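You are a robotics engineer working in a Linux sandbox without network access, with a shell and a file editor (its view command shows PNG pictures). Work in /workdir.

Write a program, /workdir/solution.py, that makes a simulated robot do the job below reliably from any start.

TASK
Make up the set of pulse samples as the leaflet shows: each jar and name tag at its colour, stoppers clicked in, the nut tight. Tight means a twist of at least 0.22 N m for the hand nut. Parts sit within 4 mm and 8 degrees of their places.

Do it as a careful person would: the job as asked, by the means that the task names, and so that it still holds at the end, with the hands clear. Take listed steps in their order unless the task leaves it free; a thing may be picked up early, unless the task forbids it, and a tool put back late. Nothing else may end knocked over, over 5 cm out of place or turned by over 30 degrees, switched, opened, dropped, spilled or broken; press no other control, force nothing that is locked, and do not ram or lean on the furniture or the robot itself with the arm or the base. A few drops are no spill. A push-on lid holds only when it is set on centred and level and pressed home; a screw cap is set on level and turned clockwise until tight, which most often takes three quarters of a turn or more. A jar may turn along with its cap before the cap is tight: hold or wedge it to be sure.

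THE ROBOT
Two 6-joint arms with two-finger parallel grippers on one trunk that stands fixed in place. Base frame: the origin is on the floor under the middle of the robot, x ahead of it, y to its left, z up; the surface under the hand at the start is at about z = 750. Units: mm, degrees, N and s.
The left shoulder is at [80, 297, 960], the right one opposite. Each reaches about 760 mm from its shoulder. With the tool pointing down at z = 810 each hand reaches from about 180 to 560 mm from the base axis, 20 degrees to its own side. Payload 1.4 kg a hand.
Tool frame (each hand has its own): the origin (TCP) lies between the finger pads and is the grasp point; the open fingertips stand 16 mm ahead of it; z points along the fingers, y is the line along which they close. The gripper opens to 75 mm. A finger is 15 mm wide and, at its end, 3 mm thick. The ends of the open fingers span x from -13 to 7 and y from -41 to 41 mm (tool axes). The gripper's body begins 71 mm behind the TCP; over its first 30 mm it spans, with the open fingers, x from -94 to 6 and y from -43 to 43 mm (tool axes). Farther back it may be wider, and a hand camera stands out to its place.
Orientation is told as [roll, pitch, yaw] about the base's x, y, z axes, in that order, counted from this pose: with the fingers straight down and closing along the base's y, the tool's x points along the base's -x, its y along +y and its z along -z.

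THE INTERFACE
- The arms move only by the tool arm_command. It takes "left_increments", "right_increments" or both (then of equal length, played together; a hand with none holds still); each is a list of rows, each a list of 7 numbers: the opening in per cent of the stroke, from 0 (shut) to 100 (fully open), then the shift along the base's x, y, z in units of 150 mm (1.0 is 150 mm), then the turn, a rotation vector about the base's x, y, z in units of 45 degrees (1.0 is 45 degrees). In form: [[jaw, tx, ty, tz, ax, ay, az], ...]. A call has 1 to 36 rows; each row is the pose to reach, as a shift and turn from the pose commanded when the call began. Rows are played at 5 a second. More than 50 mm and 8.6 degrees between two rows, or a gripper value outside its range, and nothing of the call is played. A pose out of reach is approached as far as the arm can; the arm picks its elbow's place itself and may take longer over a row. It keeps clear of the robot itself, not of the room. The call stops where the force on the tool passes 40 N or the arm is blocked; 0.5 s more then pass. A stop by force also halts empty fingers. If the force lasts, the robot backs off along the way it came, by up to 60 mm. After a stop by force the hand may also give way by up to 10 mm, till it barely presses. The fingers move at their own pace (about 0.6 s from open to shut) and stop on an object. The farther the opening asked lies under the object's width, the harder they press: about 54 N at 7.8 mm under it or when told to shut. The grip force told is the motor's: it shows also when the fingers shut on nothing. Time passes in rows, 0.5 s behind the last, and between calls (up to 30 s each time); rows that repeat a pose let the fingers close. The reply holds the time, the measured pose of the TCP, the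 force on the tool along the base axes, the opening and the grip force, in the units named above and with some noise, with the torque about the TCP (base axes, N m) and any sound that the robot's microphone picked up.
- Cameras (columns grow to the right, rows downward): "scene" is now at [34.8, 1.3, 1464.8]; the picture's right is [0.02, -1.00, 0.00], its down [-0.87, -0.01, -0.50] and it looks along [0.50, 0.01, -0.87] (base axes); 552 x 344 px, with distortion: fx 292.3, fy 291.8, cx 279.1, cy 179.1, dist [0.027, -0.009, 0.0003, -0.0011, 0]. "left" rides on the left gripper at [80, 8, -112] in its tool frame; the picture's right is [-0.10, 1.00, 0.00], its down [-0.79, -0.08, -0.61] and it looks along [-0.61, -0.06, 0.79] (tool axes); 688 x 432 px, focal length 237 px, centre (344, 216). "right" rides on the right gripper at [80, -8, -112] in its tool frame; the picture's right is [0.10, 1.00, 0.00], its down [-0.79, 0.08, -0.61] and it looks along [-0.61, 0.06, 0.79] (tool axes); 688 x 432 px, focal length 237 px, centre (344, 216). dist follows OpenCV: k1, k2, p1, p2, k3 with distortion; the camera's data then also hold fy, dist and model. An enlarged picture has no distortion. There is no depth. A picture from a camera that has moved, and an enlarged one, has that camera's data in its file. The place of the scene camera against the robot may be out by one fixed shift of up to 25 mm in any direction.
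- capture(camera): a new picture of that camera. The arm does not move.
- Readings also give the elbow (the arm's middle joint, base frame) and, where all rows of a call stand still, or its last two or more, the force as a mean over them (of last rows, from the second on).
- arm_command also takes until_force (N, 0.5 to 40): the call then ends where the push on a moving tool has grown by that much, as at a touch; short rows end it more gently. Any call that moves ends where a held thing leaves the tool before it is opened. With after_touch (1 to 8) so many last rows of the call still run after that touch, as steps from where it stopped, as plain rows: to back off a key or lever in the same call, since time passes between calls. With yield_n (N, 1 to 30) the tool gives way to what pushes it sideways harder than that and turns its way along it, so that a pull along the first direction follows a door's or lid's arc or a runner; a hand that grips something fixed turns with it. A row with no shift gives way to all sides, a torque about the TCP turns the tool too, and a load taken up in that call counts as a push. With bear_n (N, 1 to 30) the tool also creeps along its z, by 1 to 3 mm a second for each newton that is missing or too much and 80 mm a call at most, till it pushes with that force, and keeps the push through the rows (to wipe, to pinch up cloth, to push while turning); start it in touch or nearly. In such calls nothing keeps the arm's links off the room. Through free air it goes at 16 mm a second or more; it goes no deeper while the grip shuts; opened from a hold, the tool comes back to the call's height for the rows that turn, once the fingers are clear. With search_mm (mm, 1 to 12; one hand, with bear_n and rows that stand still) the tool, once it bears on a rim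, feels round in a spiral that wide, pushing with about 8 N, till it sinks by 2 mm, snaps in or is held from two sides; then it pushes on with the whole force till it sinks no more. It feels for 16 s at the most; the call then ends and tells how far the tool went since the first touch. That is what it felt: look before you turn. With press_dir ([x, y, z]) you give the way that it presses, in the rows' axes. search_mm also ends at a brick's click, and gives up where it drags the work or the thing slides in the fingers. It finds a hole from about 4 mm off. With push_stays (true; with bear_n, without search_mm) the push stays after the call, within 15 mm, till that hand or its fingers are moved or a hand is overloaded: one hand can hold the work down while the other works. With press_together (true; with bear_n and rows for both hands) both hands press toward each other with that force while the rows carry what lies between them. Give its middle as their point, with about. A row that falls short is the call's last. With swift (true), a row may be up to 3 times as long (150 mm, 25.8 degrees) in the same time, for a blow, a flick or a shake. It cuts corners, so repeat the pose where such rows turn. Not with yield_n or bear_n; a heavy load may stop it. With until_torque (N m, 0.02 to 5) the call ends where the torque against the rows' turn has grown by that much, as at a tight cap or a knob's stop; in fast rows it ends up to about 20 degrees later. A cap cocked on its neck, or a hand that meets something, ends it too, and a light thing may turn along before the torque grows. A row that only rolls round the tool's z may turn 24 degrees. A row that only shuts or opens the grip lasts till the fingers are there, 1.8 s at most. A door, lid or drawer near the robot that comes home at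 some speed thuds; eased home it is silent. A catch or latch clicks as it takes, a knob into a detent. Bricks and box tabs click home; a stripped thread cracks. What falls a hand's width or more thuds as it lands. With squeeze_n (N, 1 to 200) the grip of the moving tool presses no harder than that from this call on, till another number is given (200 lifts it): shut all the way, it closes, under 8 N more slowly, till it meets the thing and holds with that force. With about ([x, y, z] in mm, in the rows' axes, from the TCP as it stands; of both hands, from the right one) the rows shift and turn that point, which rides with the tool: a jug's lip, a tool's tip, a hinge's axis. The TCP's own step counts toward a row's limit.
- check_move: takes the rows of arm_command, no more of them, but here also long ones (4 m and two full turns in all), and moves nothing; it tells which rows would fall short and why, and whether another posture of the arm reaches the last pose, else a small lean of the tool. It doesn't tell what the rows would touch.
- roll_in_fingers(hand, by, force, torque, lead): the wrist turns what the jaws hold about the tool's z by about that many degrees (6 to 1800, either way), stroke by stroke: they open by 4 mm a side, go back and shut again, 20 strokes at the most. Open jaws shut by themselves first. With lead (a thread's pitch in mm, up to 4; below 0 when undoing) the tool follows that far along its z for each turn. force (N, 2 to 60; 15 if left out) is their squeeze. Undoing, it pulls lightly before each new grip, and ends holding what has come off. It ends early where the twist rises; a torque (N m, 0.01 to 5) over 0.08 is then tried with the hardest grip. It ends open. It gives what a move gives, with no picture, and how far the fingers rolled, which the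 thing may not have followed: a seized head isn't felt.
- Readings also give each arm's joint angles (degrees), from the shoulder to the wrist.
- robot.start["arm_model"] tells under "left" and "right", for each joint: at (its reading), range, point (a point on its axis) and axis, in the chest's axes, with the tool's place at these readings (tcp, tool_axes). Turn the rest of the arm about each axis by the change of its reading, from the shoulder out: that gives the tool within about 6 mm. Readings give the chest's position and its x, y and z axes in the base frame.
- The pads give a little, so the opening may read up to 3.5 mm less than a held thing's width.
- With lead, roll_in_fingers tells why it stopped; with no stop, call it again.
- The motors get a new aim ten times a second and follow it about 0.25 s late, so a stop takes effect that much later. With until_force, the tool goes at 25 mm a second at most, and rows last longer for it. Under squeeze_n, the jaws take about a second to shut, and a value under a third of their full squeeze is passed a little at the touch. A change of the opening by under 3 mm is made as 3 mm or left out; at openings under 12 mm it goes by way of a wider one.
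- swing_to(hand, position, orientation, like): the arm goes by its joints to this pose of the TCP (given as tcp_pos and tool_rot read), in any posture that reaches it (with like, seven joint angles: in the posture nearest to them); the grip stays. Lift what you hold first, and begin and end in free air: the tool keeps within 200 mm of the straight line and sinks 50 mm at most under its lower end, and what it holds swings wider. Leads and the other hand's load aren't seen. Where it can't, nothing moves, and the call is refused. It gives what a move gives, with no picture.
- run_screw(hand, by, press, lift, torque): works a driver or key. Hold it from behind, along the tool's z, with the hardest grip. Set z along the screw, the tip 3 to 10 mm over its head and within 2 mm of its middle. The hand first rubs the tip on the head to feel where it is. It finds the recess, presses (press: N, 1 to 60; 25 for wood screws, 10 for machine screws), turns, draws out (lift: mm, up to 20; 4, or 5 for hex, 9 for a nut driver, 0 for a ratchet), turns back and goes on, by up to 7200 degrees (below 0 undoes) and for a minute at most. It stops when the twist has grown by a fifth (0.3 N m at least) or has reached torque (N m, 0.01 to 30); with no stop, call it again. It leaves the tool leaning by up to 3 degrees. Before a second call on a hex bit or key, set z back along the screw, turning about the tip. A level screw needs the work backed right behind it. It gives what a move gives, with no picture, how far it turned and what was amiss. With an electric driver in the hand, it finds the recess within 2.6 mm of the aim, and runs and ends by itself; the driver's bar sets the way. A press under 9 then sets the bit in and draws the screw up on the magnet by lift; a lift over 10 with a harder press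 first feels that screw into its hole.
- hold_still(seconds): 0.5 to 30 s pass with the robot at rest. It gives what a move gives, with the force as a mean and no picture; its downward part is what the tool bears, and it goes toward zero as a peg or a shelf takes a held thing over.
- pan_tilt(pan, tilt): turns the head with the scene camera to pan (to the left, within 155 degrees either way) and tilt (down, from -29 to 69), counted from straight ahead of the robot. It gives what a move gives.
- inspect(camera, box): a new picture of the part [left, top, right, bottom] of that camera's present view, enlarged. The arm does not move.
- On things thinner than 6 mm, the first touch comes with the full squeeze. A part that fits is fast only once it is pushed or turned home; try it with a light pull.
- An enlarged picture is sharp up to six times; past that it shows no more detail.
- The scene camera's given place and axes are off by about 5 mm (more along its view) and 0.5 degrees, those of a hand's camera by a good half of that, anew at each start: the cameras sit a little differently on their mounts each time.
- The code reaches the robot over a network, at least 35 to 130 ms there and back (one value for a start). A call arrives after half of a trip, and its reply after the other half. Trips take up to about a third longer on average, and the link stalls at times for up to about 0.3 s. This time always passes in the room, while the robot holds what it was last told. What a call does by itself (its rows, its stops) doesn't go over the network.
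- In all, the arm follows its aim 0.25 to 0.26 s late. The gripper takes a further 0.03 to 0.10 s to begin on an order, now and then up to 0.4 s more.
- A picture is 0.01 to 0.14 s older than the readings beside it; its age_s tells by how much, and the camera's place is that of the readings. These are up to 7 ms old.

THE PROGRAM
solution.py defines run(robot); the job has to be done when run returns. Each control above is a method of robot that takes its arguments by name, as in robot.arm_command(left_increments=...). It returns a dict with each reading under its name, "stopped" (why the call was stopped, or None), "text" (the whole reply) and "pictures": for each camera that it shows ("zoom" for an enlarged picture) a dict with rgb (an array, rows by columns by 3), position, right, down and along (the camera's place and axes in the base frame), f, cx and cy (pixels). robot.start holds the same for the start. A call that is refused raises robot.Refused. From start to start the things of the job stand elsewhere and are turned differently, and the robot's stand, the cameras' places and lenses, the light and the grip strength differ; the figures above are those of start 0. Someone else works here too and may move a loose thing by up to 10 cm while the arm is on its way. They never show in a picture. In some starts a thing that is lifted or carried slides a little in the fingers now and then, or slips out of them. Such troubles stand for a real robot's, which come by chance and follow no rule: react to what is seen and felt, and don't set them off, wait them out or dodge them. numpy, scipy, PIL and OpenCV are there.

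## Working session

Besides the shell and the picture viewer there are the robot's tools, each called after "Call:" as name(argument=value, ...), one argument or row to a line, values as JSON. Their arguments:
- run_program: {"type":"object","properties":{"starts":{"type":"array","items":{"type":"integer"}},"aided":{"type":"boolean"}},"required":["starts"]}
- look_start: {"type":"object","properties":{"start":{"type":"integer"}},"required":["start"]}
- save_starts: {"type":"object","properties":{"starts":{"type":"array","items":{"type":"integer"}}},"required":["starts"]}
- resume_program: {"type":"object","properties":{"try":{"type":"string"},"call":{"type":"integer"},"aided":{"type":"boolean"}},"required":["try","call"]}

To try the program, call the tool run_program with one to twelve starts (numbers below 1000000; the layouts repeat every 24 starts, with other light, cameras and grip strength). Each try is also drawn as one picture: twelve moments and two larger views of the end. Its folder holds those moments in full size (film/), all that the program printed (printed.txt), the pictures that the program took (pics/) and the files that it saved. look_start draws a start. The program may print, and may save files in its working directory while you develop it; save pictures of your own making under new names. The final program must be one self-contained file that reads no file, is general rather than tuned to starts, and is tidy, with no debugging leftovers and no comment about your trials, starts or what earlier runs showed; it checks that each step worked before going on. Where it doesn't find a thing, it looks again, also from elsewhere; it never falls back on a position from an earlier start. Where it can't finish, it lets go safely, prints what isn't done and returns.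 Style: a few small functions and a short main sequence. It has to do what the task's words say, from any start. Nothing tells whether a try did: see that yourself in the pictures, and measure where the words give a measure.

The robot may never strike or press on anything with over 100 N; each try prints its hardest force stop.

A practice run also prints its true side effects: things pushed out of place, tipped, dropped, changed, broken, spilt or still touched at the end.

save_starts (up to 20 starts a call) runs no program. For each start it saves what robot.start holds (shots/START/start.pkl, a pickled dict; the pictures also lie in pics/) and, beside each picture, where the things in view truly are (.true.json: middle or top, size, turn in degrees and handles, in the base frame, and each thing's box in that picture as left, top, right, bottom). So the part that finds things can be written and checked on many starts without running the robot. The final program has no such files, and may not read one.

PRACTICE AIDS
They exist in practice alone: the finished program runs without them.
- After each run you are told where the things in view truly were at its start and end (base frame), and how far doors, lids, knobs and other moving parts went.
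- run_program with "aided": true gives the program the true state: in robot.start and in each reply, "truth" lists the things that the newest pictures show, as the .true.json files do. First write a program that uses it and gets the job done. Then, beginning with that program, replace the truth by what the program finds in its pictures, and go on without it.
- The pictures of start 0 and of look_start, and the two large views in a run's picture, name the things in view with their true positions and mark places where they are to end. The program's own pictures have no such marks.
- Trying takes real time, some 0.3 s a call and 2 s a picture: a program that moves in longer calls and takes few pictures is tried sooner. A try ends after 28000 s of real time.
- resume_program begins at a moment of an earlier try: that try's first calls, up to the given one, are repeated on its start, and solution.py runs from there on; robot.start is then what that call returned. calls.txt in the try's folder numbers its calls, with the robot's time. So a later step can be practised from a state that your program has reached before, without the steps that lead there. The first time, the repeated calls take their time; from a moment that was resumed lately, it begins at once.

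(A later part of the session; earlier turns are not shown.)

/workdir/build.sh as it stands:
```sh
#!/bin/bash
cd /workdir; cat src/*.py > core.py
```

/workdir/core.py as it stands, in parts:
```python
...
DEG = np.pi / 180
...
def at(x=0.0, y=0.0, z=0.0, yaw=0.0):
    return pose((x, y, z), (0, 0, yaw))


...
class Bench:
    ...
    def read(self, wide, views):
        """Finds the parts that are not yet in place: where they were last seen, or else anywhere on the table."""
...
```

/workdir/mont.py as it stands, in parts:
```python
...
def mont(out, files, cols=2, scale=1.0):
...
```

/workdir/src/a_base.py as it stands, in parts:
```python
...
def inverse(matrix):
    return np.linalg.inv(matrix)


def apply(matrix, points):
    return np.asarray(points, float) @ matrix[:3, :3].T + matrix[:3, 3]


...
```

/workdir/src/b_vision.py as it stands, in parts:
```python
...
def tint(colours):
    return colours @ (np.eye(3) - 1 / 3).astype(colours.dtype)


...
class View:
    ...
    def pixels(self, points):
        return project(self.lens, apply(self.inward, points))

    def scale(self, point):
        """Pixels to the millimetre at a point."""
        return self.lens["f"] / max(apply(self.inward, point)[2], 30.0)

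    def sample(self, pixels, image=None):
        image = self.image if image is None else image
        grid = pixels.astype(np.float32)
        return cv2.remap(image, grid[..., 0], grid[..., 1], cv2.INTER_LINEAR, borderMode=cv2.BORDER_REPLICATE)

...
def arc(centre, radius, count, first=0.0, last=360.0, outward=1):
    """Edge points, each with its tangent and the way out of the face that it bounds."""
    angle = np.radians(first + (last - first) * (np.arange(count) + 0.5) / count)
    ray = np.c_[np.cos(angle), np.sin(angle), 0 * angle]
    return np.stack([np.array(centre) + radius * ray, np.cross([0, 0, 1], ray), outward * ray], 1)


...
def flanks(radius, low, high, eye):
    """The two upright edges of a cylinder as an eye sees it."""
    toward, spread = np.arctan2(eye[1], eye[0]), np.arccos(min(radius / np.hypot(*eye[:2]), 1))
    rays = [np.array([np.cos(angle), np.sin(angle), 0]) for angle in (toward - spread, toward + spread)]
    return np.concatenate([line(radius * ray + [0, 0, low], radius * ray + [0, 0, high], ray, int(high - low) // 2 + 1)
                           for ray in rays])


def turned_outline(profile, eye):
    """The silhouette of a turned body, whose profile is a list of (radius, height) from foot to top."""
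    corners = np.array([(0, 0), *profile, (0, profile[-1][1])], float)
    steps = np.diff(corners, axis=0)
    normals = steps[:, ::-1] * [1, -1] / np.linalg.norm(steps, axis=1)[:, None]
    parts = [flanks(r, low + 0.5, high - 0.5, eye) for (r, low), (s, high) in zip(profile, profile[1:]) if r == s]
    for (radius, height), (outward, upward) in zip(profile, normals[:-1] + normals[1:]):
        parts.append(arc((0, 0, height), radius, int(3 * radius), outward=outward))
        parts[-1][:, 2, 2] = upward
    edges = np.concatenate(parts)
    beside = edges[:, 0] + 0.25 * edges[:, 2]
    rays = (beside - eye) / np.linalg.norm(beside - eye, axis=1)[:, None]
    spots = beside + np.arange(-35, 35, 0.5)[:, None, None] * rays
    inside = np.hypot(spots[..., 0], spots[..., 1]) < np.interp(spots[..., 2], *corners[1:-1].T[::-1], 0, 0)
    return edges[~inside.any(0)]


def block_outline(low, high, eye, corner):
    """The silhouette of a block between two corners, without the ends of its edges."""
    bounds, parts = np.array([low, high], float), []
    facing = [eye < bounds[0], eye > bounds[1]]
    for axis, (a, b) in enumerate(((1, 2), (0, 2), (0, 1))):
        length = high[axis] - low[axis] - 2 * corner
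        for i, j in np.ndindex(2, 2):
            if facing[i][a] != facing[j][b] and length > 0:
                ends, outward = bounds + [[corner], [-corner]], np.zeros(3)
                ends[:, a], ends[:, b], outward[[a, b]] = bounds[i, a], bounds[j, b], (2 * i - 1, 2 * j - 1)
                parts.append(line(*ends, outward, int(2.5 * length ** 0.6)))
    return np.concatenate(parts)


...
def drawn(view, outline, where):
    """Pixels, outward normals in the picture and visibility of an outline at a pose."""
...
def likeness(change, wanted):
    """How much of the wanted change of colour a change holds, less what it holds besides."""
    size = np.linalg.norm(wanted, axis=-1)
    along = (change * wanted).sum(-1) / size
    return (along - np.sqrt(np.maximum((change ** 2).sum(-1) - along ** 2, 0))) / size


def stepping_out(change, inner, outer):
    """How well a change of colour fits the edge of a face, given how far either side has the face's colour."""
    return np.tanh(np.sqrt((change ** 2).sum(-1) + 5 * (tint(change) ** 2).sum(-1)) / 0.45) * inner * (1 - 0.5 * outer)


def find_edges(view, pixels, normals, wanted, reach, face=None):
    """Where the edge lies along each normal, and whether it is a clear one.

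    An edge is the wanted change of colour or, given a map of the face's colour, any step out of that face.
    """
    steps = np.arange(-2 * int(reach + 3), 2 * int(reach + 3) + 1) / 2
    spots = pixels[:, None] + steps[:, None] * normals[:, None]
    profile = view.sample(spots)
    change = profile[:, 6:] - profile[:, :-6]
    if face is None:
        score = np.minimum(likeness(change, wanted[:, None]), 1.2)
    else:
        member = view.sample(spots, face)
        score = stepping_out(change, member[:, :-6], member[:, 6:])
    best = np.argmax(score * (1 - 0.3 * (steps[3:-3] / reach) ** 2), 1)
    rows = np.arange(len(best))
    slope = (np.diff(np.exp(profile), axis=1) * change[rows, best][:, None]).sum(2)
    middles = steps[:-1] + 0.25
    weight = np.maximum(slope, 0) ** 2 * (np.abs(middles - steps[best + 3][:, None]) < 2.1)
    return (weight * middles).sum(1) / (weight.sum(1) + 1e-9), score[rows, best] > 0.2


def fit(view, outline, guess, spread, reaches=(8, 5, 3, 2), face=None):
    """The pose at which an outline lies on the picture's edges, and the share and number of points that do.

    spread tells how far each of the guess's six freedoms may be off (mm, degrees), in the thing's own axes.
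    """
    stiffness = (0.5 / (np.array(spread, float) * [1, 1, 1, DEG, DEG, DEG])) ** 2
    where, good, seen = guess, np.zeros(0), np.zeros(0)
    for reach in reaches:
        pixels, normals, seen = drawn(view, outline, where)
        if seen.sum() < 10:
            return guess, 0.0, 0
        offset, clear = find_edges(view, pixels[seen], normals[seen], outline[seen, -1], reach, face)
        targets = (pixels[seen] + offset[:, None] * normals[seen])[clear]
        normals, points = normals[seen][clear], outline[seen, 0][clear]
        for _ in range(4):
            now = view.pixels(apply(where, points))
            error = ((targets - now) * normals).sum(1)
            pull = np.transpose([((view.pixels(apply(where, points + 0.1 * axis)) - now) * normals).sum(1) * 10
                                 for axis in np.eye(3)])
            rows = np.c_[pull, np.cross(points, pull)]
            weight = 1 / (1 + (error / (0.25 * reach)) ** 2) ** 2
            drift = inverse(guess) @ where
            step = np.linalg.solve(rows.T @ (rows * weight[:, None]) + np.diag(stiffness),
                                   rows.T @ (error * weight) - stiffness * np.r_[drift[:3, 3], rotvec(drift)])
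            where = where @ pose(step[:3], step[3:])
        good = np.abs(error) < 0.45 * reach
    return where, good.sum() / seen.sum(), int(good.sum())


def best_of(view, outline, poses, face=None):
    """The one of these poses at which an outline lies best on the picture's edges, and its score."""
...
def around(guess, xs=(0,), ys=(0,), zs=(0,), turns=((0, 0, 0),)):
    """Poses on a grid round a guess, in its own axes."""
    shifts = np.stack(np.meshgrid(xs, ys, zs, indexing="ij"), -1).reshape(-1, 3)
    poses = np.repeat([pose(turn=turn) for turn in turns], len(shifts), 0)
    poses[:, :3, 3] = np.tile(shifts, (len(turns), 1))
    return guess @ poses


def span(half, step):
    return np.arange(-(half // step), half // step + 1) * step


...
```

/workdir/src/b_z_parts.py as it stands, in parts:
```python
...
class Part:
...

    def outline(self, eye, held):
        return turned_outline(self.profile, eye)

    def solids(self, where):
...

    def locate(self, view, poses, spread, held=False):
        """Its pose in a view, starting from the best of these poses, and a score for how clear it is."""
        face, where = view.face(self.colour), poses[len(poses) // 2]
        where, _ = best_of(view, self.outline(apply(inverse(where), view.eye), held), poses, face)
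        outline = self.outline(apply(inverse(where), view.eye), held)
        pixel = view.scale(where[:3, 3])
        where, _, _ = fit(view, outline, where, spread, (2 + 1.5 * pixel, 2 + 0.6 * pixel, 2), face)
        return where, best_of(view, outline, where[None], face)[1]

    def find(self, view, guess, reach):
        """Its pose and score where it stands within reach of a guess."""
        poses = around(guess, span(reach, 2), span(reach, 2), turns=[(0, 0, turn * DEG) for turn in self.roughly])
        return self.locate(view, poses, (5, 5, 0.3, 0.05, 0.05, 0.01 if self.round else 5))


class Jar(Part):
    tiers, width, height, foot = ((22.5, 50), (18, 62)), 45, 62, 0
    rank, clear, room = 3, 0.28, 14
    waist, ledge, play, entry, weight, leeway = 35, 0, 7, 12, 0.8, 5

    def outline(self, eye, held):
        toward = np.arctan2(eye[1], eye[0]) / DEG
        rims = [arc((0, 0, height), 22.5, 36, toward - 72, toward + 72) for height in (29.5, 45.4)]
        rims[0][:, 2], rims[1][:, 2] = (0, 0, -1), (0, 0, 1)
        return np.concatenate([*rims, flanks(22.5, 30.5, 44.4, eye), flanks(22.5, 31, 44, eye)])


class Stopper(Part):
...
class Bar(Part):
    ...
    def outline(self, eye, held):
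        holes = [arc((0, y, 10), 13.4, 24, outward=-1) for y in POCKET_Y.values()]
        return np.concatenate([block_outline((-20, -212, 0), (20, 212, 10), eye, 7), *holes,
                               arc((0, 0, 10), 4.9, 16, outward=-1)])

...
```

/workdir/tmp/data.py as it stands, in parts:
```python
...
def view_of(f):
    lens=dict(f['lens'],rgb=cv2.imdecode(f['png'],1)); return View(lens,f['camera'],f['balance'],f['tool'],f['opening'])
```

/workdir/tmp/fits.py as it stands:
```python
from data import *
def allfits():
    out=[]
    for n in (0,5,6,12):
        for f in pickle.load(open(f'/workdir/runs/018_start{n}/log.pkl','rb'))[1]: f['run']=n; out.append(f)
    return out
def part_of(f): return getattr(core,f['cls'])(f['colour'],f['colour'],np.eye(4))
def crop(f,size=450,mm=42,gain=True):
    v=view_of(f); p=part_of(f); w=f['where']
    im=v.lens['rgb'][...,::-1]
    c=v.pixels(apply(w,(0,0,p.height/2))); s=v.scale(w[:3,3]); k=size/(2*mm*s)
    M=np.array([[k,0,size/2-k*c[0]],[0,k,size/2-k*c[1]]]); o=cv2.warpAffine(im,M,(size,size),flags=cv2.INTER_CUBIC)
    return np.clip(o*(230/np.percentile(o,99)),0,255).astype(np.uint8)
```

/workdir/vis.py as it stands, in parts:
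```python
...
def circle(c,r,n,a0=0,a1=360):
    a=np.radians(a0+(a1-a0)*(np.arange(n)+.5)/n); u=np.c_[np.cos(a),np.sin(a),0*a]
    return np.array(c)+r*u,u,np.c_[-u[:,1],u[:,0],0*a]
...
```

View /workdir/tmp/a.png

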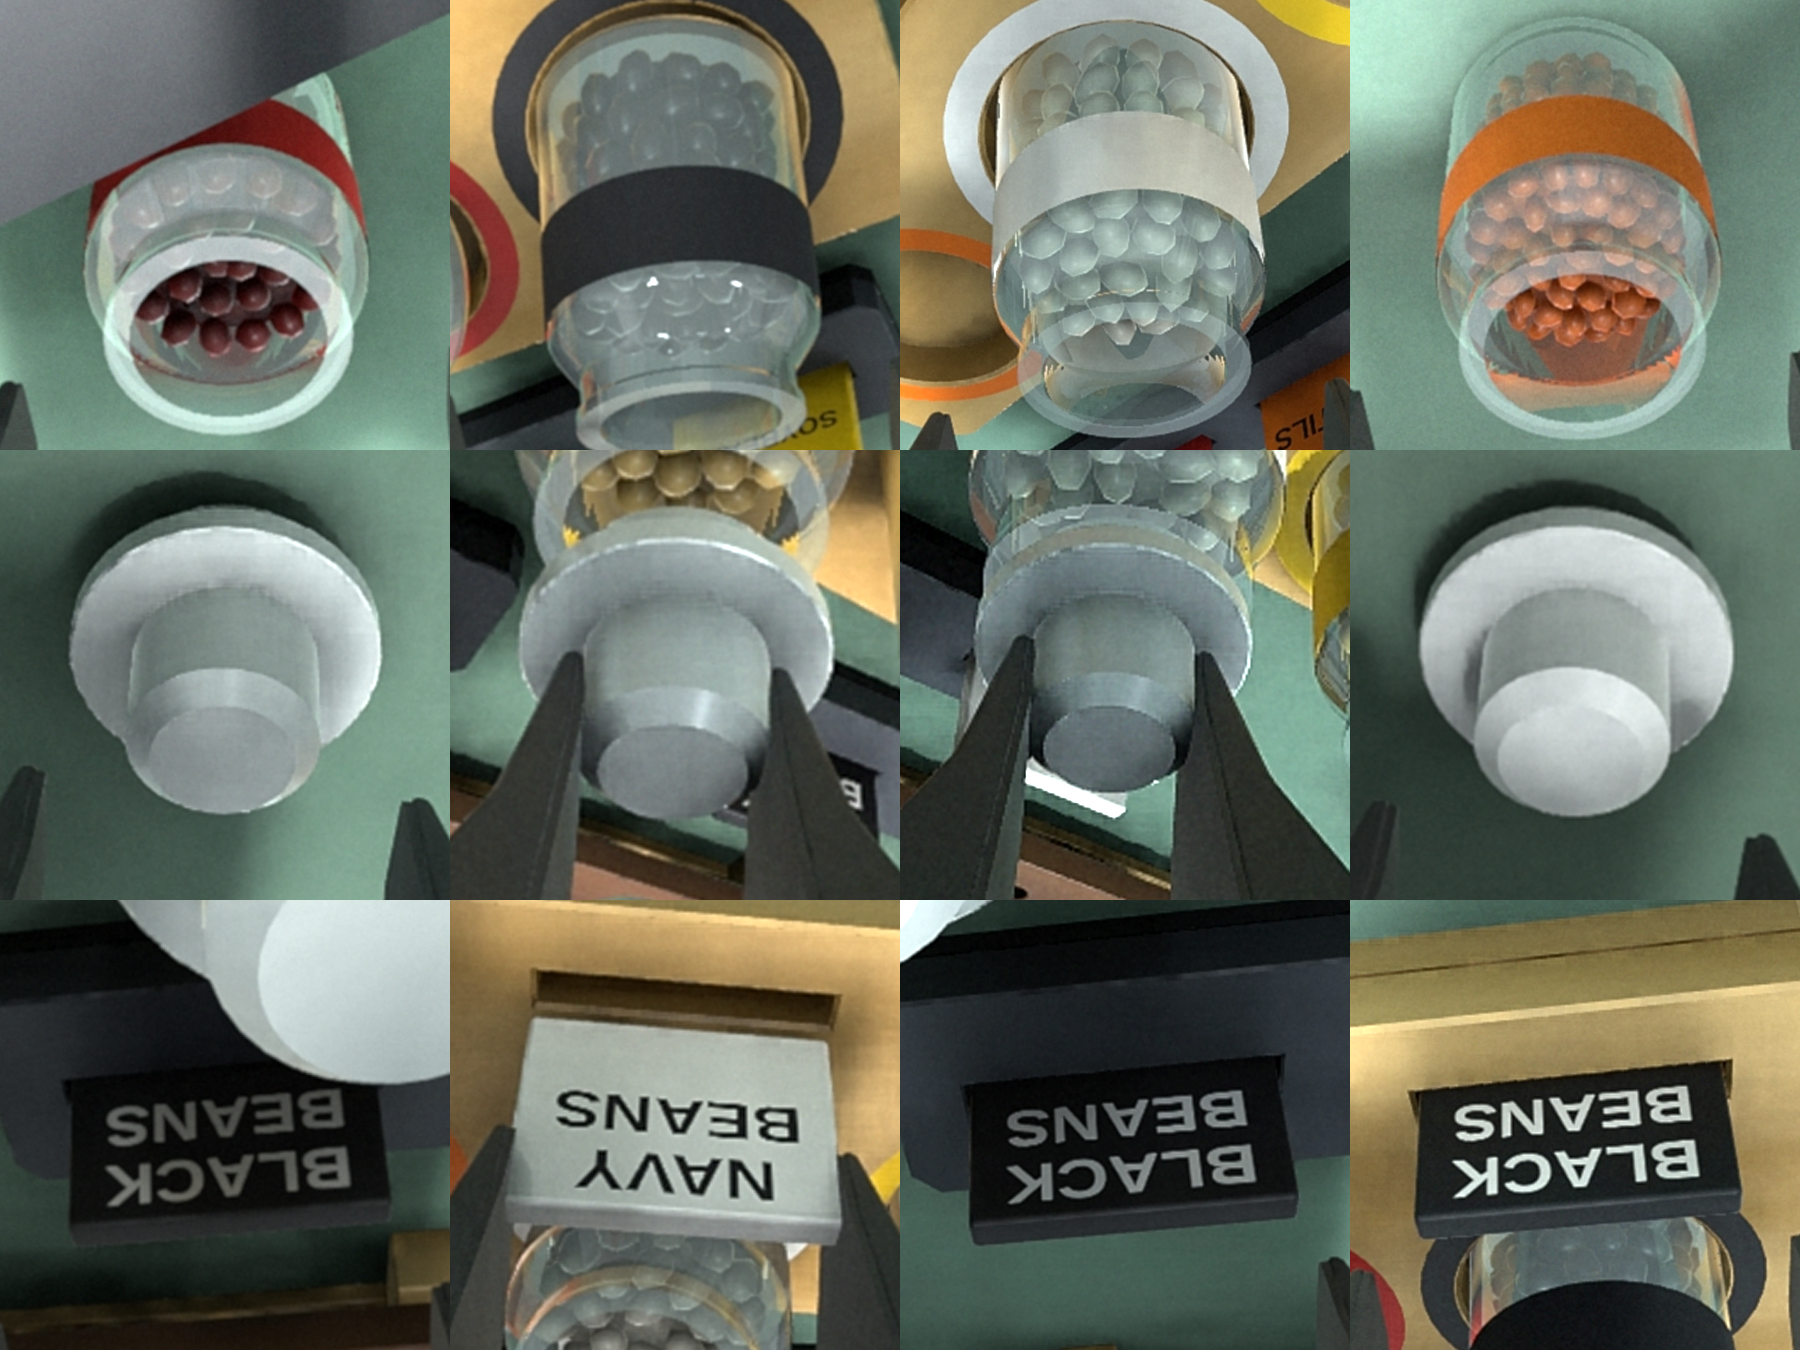

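```bash
cd /workdir; python3 - <<'E'
import re
p='src/b_vision.py'; s=open(p).read()
s=s.replace('''def turned_outline(profile, eye):
    """The silhouette of a turned body, whose profile is a list of (radius, height) from foot to top."""''','''def turned_outline(profile, eye, creases):
    """The silhouette, or all edges in sight, of a turned body with this profile of (radius, height) pairs."""''')
s=s.replace("np.arange(-35, 35, 0.5)[:, None, None]","np.arange(-35, 0.1 if creases else 35, 0.5)[:, None, None]")
s=s.replace('''def block_outline(low, high, eye, corner):
    """The silhouette of a block between two corners, without the ends of its edges."""''','''def block_outline(low, high, eye, corner, creases):
    """The silhouette, or all edges in sight, of a block between two corners; the edges' ends are left out."""''')
s=s.replace("if facing[i][a] != facing[j][b] and length > 0:","if 0 < int(facing[i][a]) + int(facing[j][b]) < 2 + creases and length > 0:")
s=s.replace('''def stepping_out(change, inner, outer):
    """How well a change of colour fits the edge of a face, given how far either side has the face's colour."""
    return np.tanh(np.sqrt((change ** 2).sum(-1) + 5 * (tint(change) ** 2).sum(-1)) / 0.45) * inner * (1 - 0.5 * outer)
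''','''def contrast(change):
    return np.sqrt((change ** 2).sum(-1) + 5 * (tint(change) ** 2).sum(-1))


def stepping_out(change, inner, outer):
    """How well a change of colour fits the edge of a face, given how far either side has the face's colour."""
    return np.tanh(contrast(change) / 0.45) * inner * (1 - 0.5 * outer)
''')
s=s.replace('''    An edge is the wanted change of colour or, given a map of the face's colour, any step out of that face.
''','''    An edge is a step out of a face, given a map of its colour; else the wanted change of colour; else any step.
''')
s=s.replace('''    if face is None:
        score = np.minimum(likeness(change, wanted[:, None]), 1.2)
    else:
        member = view.sample(spots, face)
        score = stepping_out(change, member[:, :-6], member[:, 6:])
''','''    if face is not None:
        member = view.sample(spots, face)
        score = stepping_out(change, member[:, :-6], member[:, 6:])
    elif wanted.size:
        score = np.minimum(likeness(change, wanted), 1.2)
    else:
        score = contrast(change)
        score = np.tanh(score / 0.16 - 0.3) * (score == cv2.dilate(score, np.ones((1, 7))))
''')
s=s.replace("outline[seen, -1], reach, face)","outline[seen, 3:], reach, face)")
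s=s.replace('''def fit(view, outline, guess, spread, reaches=(8, 5, 3, 2), face=None):''','''def fit(view, outline, guess, spread, reaches=(8, 5, 3, 2), face=None, start=None):''')
s=s.replace("where, good, seen = guess, np.zeros(0), np.zeros(0)","where, good, seen = guess if start is None else start, np.zeros(0), np.zeros(0)")
s=s.replace('''    if face is None:
        score = np.clip(likeness(change, outline[keep, 3]), 0, 0.6).mean(1)
    else:
        score = stepping_out(change, view.sample(inner, face), view.sample(outer, face)).mean(1)
    return poses[score.argmax()], score.max()
''','''    if face is not None:
        score = stepping_out(change, view.sample(inner, face), view.sample(outer, face)).mean(1)
    elif outline.shape[1] > 3:
        score = np.clip(likeness(change, outline[keep, 3]), 0, 0.6).mean(1)
    else:
        along = offset[:, ::-1] * [1, -1]
        grain = contrast(view.sample(pixels + along) - view.sample(pixels - along))
        score = np.tanh((contrast(change) - grain) / 0.25).mean(1)
    return poses[score.argmax()], score.max()
''')
open(p,'w').write(s)
p='src/b_z_parts.py'; s=open(p).read()
s=s.replace('''    def outline(self, eye, held):
        return turned_outline(self.profile, eye)
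''','''    def outline(self, eye, close, held):
        return turned_outline(self.profile, eye, close)
''')
s=s.replace('''    def outline(self, eye, held):
        toward''','''    def outline(self, eye, close, held):
        toward''')
s=s.replace('''        return np.concatenate([*rims, flanks(22.5, 30.5, 44.4, eye), flanks(22.5, 31, 44, eye)])''','''        mouth = [arc((0, 0, 62), 18, 48), arc((0, 0, 62), 14.4, 40)] if close else []
        return np.concatenate([*rims, *mouth, flanks(22.5, 30.5, 44.4, eye), flanks(22.5, 31, 44, eye)])''')
s=s.replace('''    def outline(self, eye, held):
        edges = block_outline((-2.5, -22, 0 if held else 14), (2.5, 22, 36), eye, 1)''','''    def outline(self, eye, close, held):
        edges = block_outline((-2.5, -22, 0 if held else 14), (2.5, 22, 36), eye, 1, close)''')
s=s.replace('''    def outline(self, eye, held):
        holes''','''    def outline(self, eye, close, held):
        holes''').replace("(20, 212, 10), eye, 7)","(20, 212, 10), eye, 7, close)")
a=s.index("    def locate("); b=s.index("class Jar")
s=s[:a]+'''    def find(self, view, guess, reach):
        """Its pose, standing within reach of a guess, and a score for how clear it is; by its colour from afar."""
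        poses = around(guess, span(reach, 2), span(reach, 2), turns=[(0, 0, turn * DEG) for turn in self.roughly])
        face, pixel = view.face(self.colour), view.scale(guess[:3, 3])
        where, _ = best_of(view, self.outline(apply(inverse(guess), view.eye), False, False), poses, face)
        outline = self.outline(apply(inverse(where), view.eye), False, False)
        spread = (5, 5, 0.3, 0.05, 0.05, 0.01 if self.round else 5)
        where, _, _ = fit(view, outline, where, spread, (2 + 1.5 * pixel, 2 + 0.6 * pixel, 2), face)
        return where, best_of(view, outline, where[None], face)[1]

    def locate(self, view, guess, spread, poses, held=False):
        """Its pose in a close view, fitted from the best of these poses, and the share of its edges that show."""
        where, _ = best_of(view, self.outline(apply(inverse(guess), view.eye), True, held), poses)
        outline, pixel = self.outline(apply(inverse(where), view.eye), True, held), view.scale(where[:3, 3])
        return fit(view, outline, guess, spread, (2 + 1.2 * pixel, 2 + 0.6 * pixel, 3, 2.5), start=where)[:2]


'''+s[b:]
open(p,'w').write(s)
E
./build.sh; cd tmp; cat >> fits.py <<'E'
def draw(v,p,w,held,text,size=300,mm=None):
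    mm=mm or {'Jar':44,'Stopper':28,'Nut':28,'Tag':34,'Bar':110}[type(p).__name__]
    im=v.lens['rgb'][...,::-1]
    c=v.pixels(apply(w,(0,0,p.height/2))); s=v.scale(w[:3,3]); k=size/(2*mm*s)
    M=np.array([[k,0,size/2-k*c[0]],[0,k,size/2-k*c[1]]]); o=cv2.warpAffine(im,M,(size,size),flags=cv2.INTER_CUBIC)
    o=np.clip(o*(220/max(np.percentile(o,99),60)),0,255).astype(np.uint8)
    px,n,seen=drawn(v,p.outline(apply(inverse(w),v.eye),True,held),w)
    for q,ok in zip(px*k+M[:,2],seen):
        if ok: cv2.circle(o,tuple(int(round(x*8)) for x in q),5,(255,0,255),-1,cv2.LINE_AA,3)
    cv2.putText(o,text,(2,12),0,0.42,(0,255,255),1,cv2.LINE_AA); return o
def stand(p,v,g,reach=14):
    poses=around(g,span(reach,2),span(reach,2),span(4,2),[(0,0,t*DEG) for t in p.roughly])
    return p.locate(v,g,(8,8,2,0.1,0.1,0.01 if p.round else 8),poses)
E
cat > t1.py <<'E'
from fits import *
import time
F=[f for f in allfits() if not f['held']]
for cls in sys.argv[1:]:
    ims=[]; t=time.time(); R=[]
    for f in F:
        if f['cls']!=cls: continue
        v=view_of(f); p=part_of(f); g=f['guess']
        w,s=stand(p,v,g); d=(inverse(g)@w)[:3,3]
        _,s0=stand(p,v,g@at(y=33))
        R.append([s,s0,*d,f['score']])
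        ims.append((s,draw(v,p,w,False,f"{f['run']}/{f['n']} {s:.2f} {d.round(1)}")))
    R=np.array(R); print(cls,(time.time()-t)/len(R)/2,'share',np.percentile(R[:,0],[0,10,25,50,90]),'null',np.percentile(R[:,1],[10,50,90,100]),'z',R[R[:,0]>.5,4].mean(),R[R[:,0]>.5,4].std())
    ims.sort(key=lambda e:e[0]); mont(cls+'.png',[i for _,i in ims[:18]]+[i for _,i in ims[18::max(1,(len(ims)-18)//6)][:6]],6,1)
E
python3 t1.py Jar Stopper Tag
```

```text
Jar 0.055075342314583914 share [0.08 0.32 0.65 0.85 0.93] null [0.07 0.2  0.34 0.43] z 1.6867071371312234 1.5085067335367148
Stopper 0.05406863074148855 share [0.09 0.69 0.72 0.76 0.8 ] null [0.02 0.04 0.31 0.58] z 1.347628548874268 1.7610683603514063
Tag 0.0677522827278484 share [0.13 0.37 0.67 0.96 1.  ] null [0.22 0.35 0.49 0.52] z -0.22079484932652185 2.575401973107037
```

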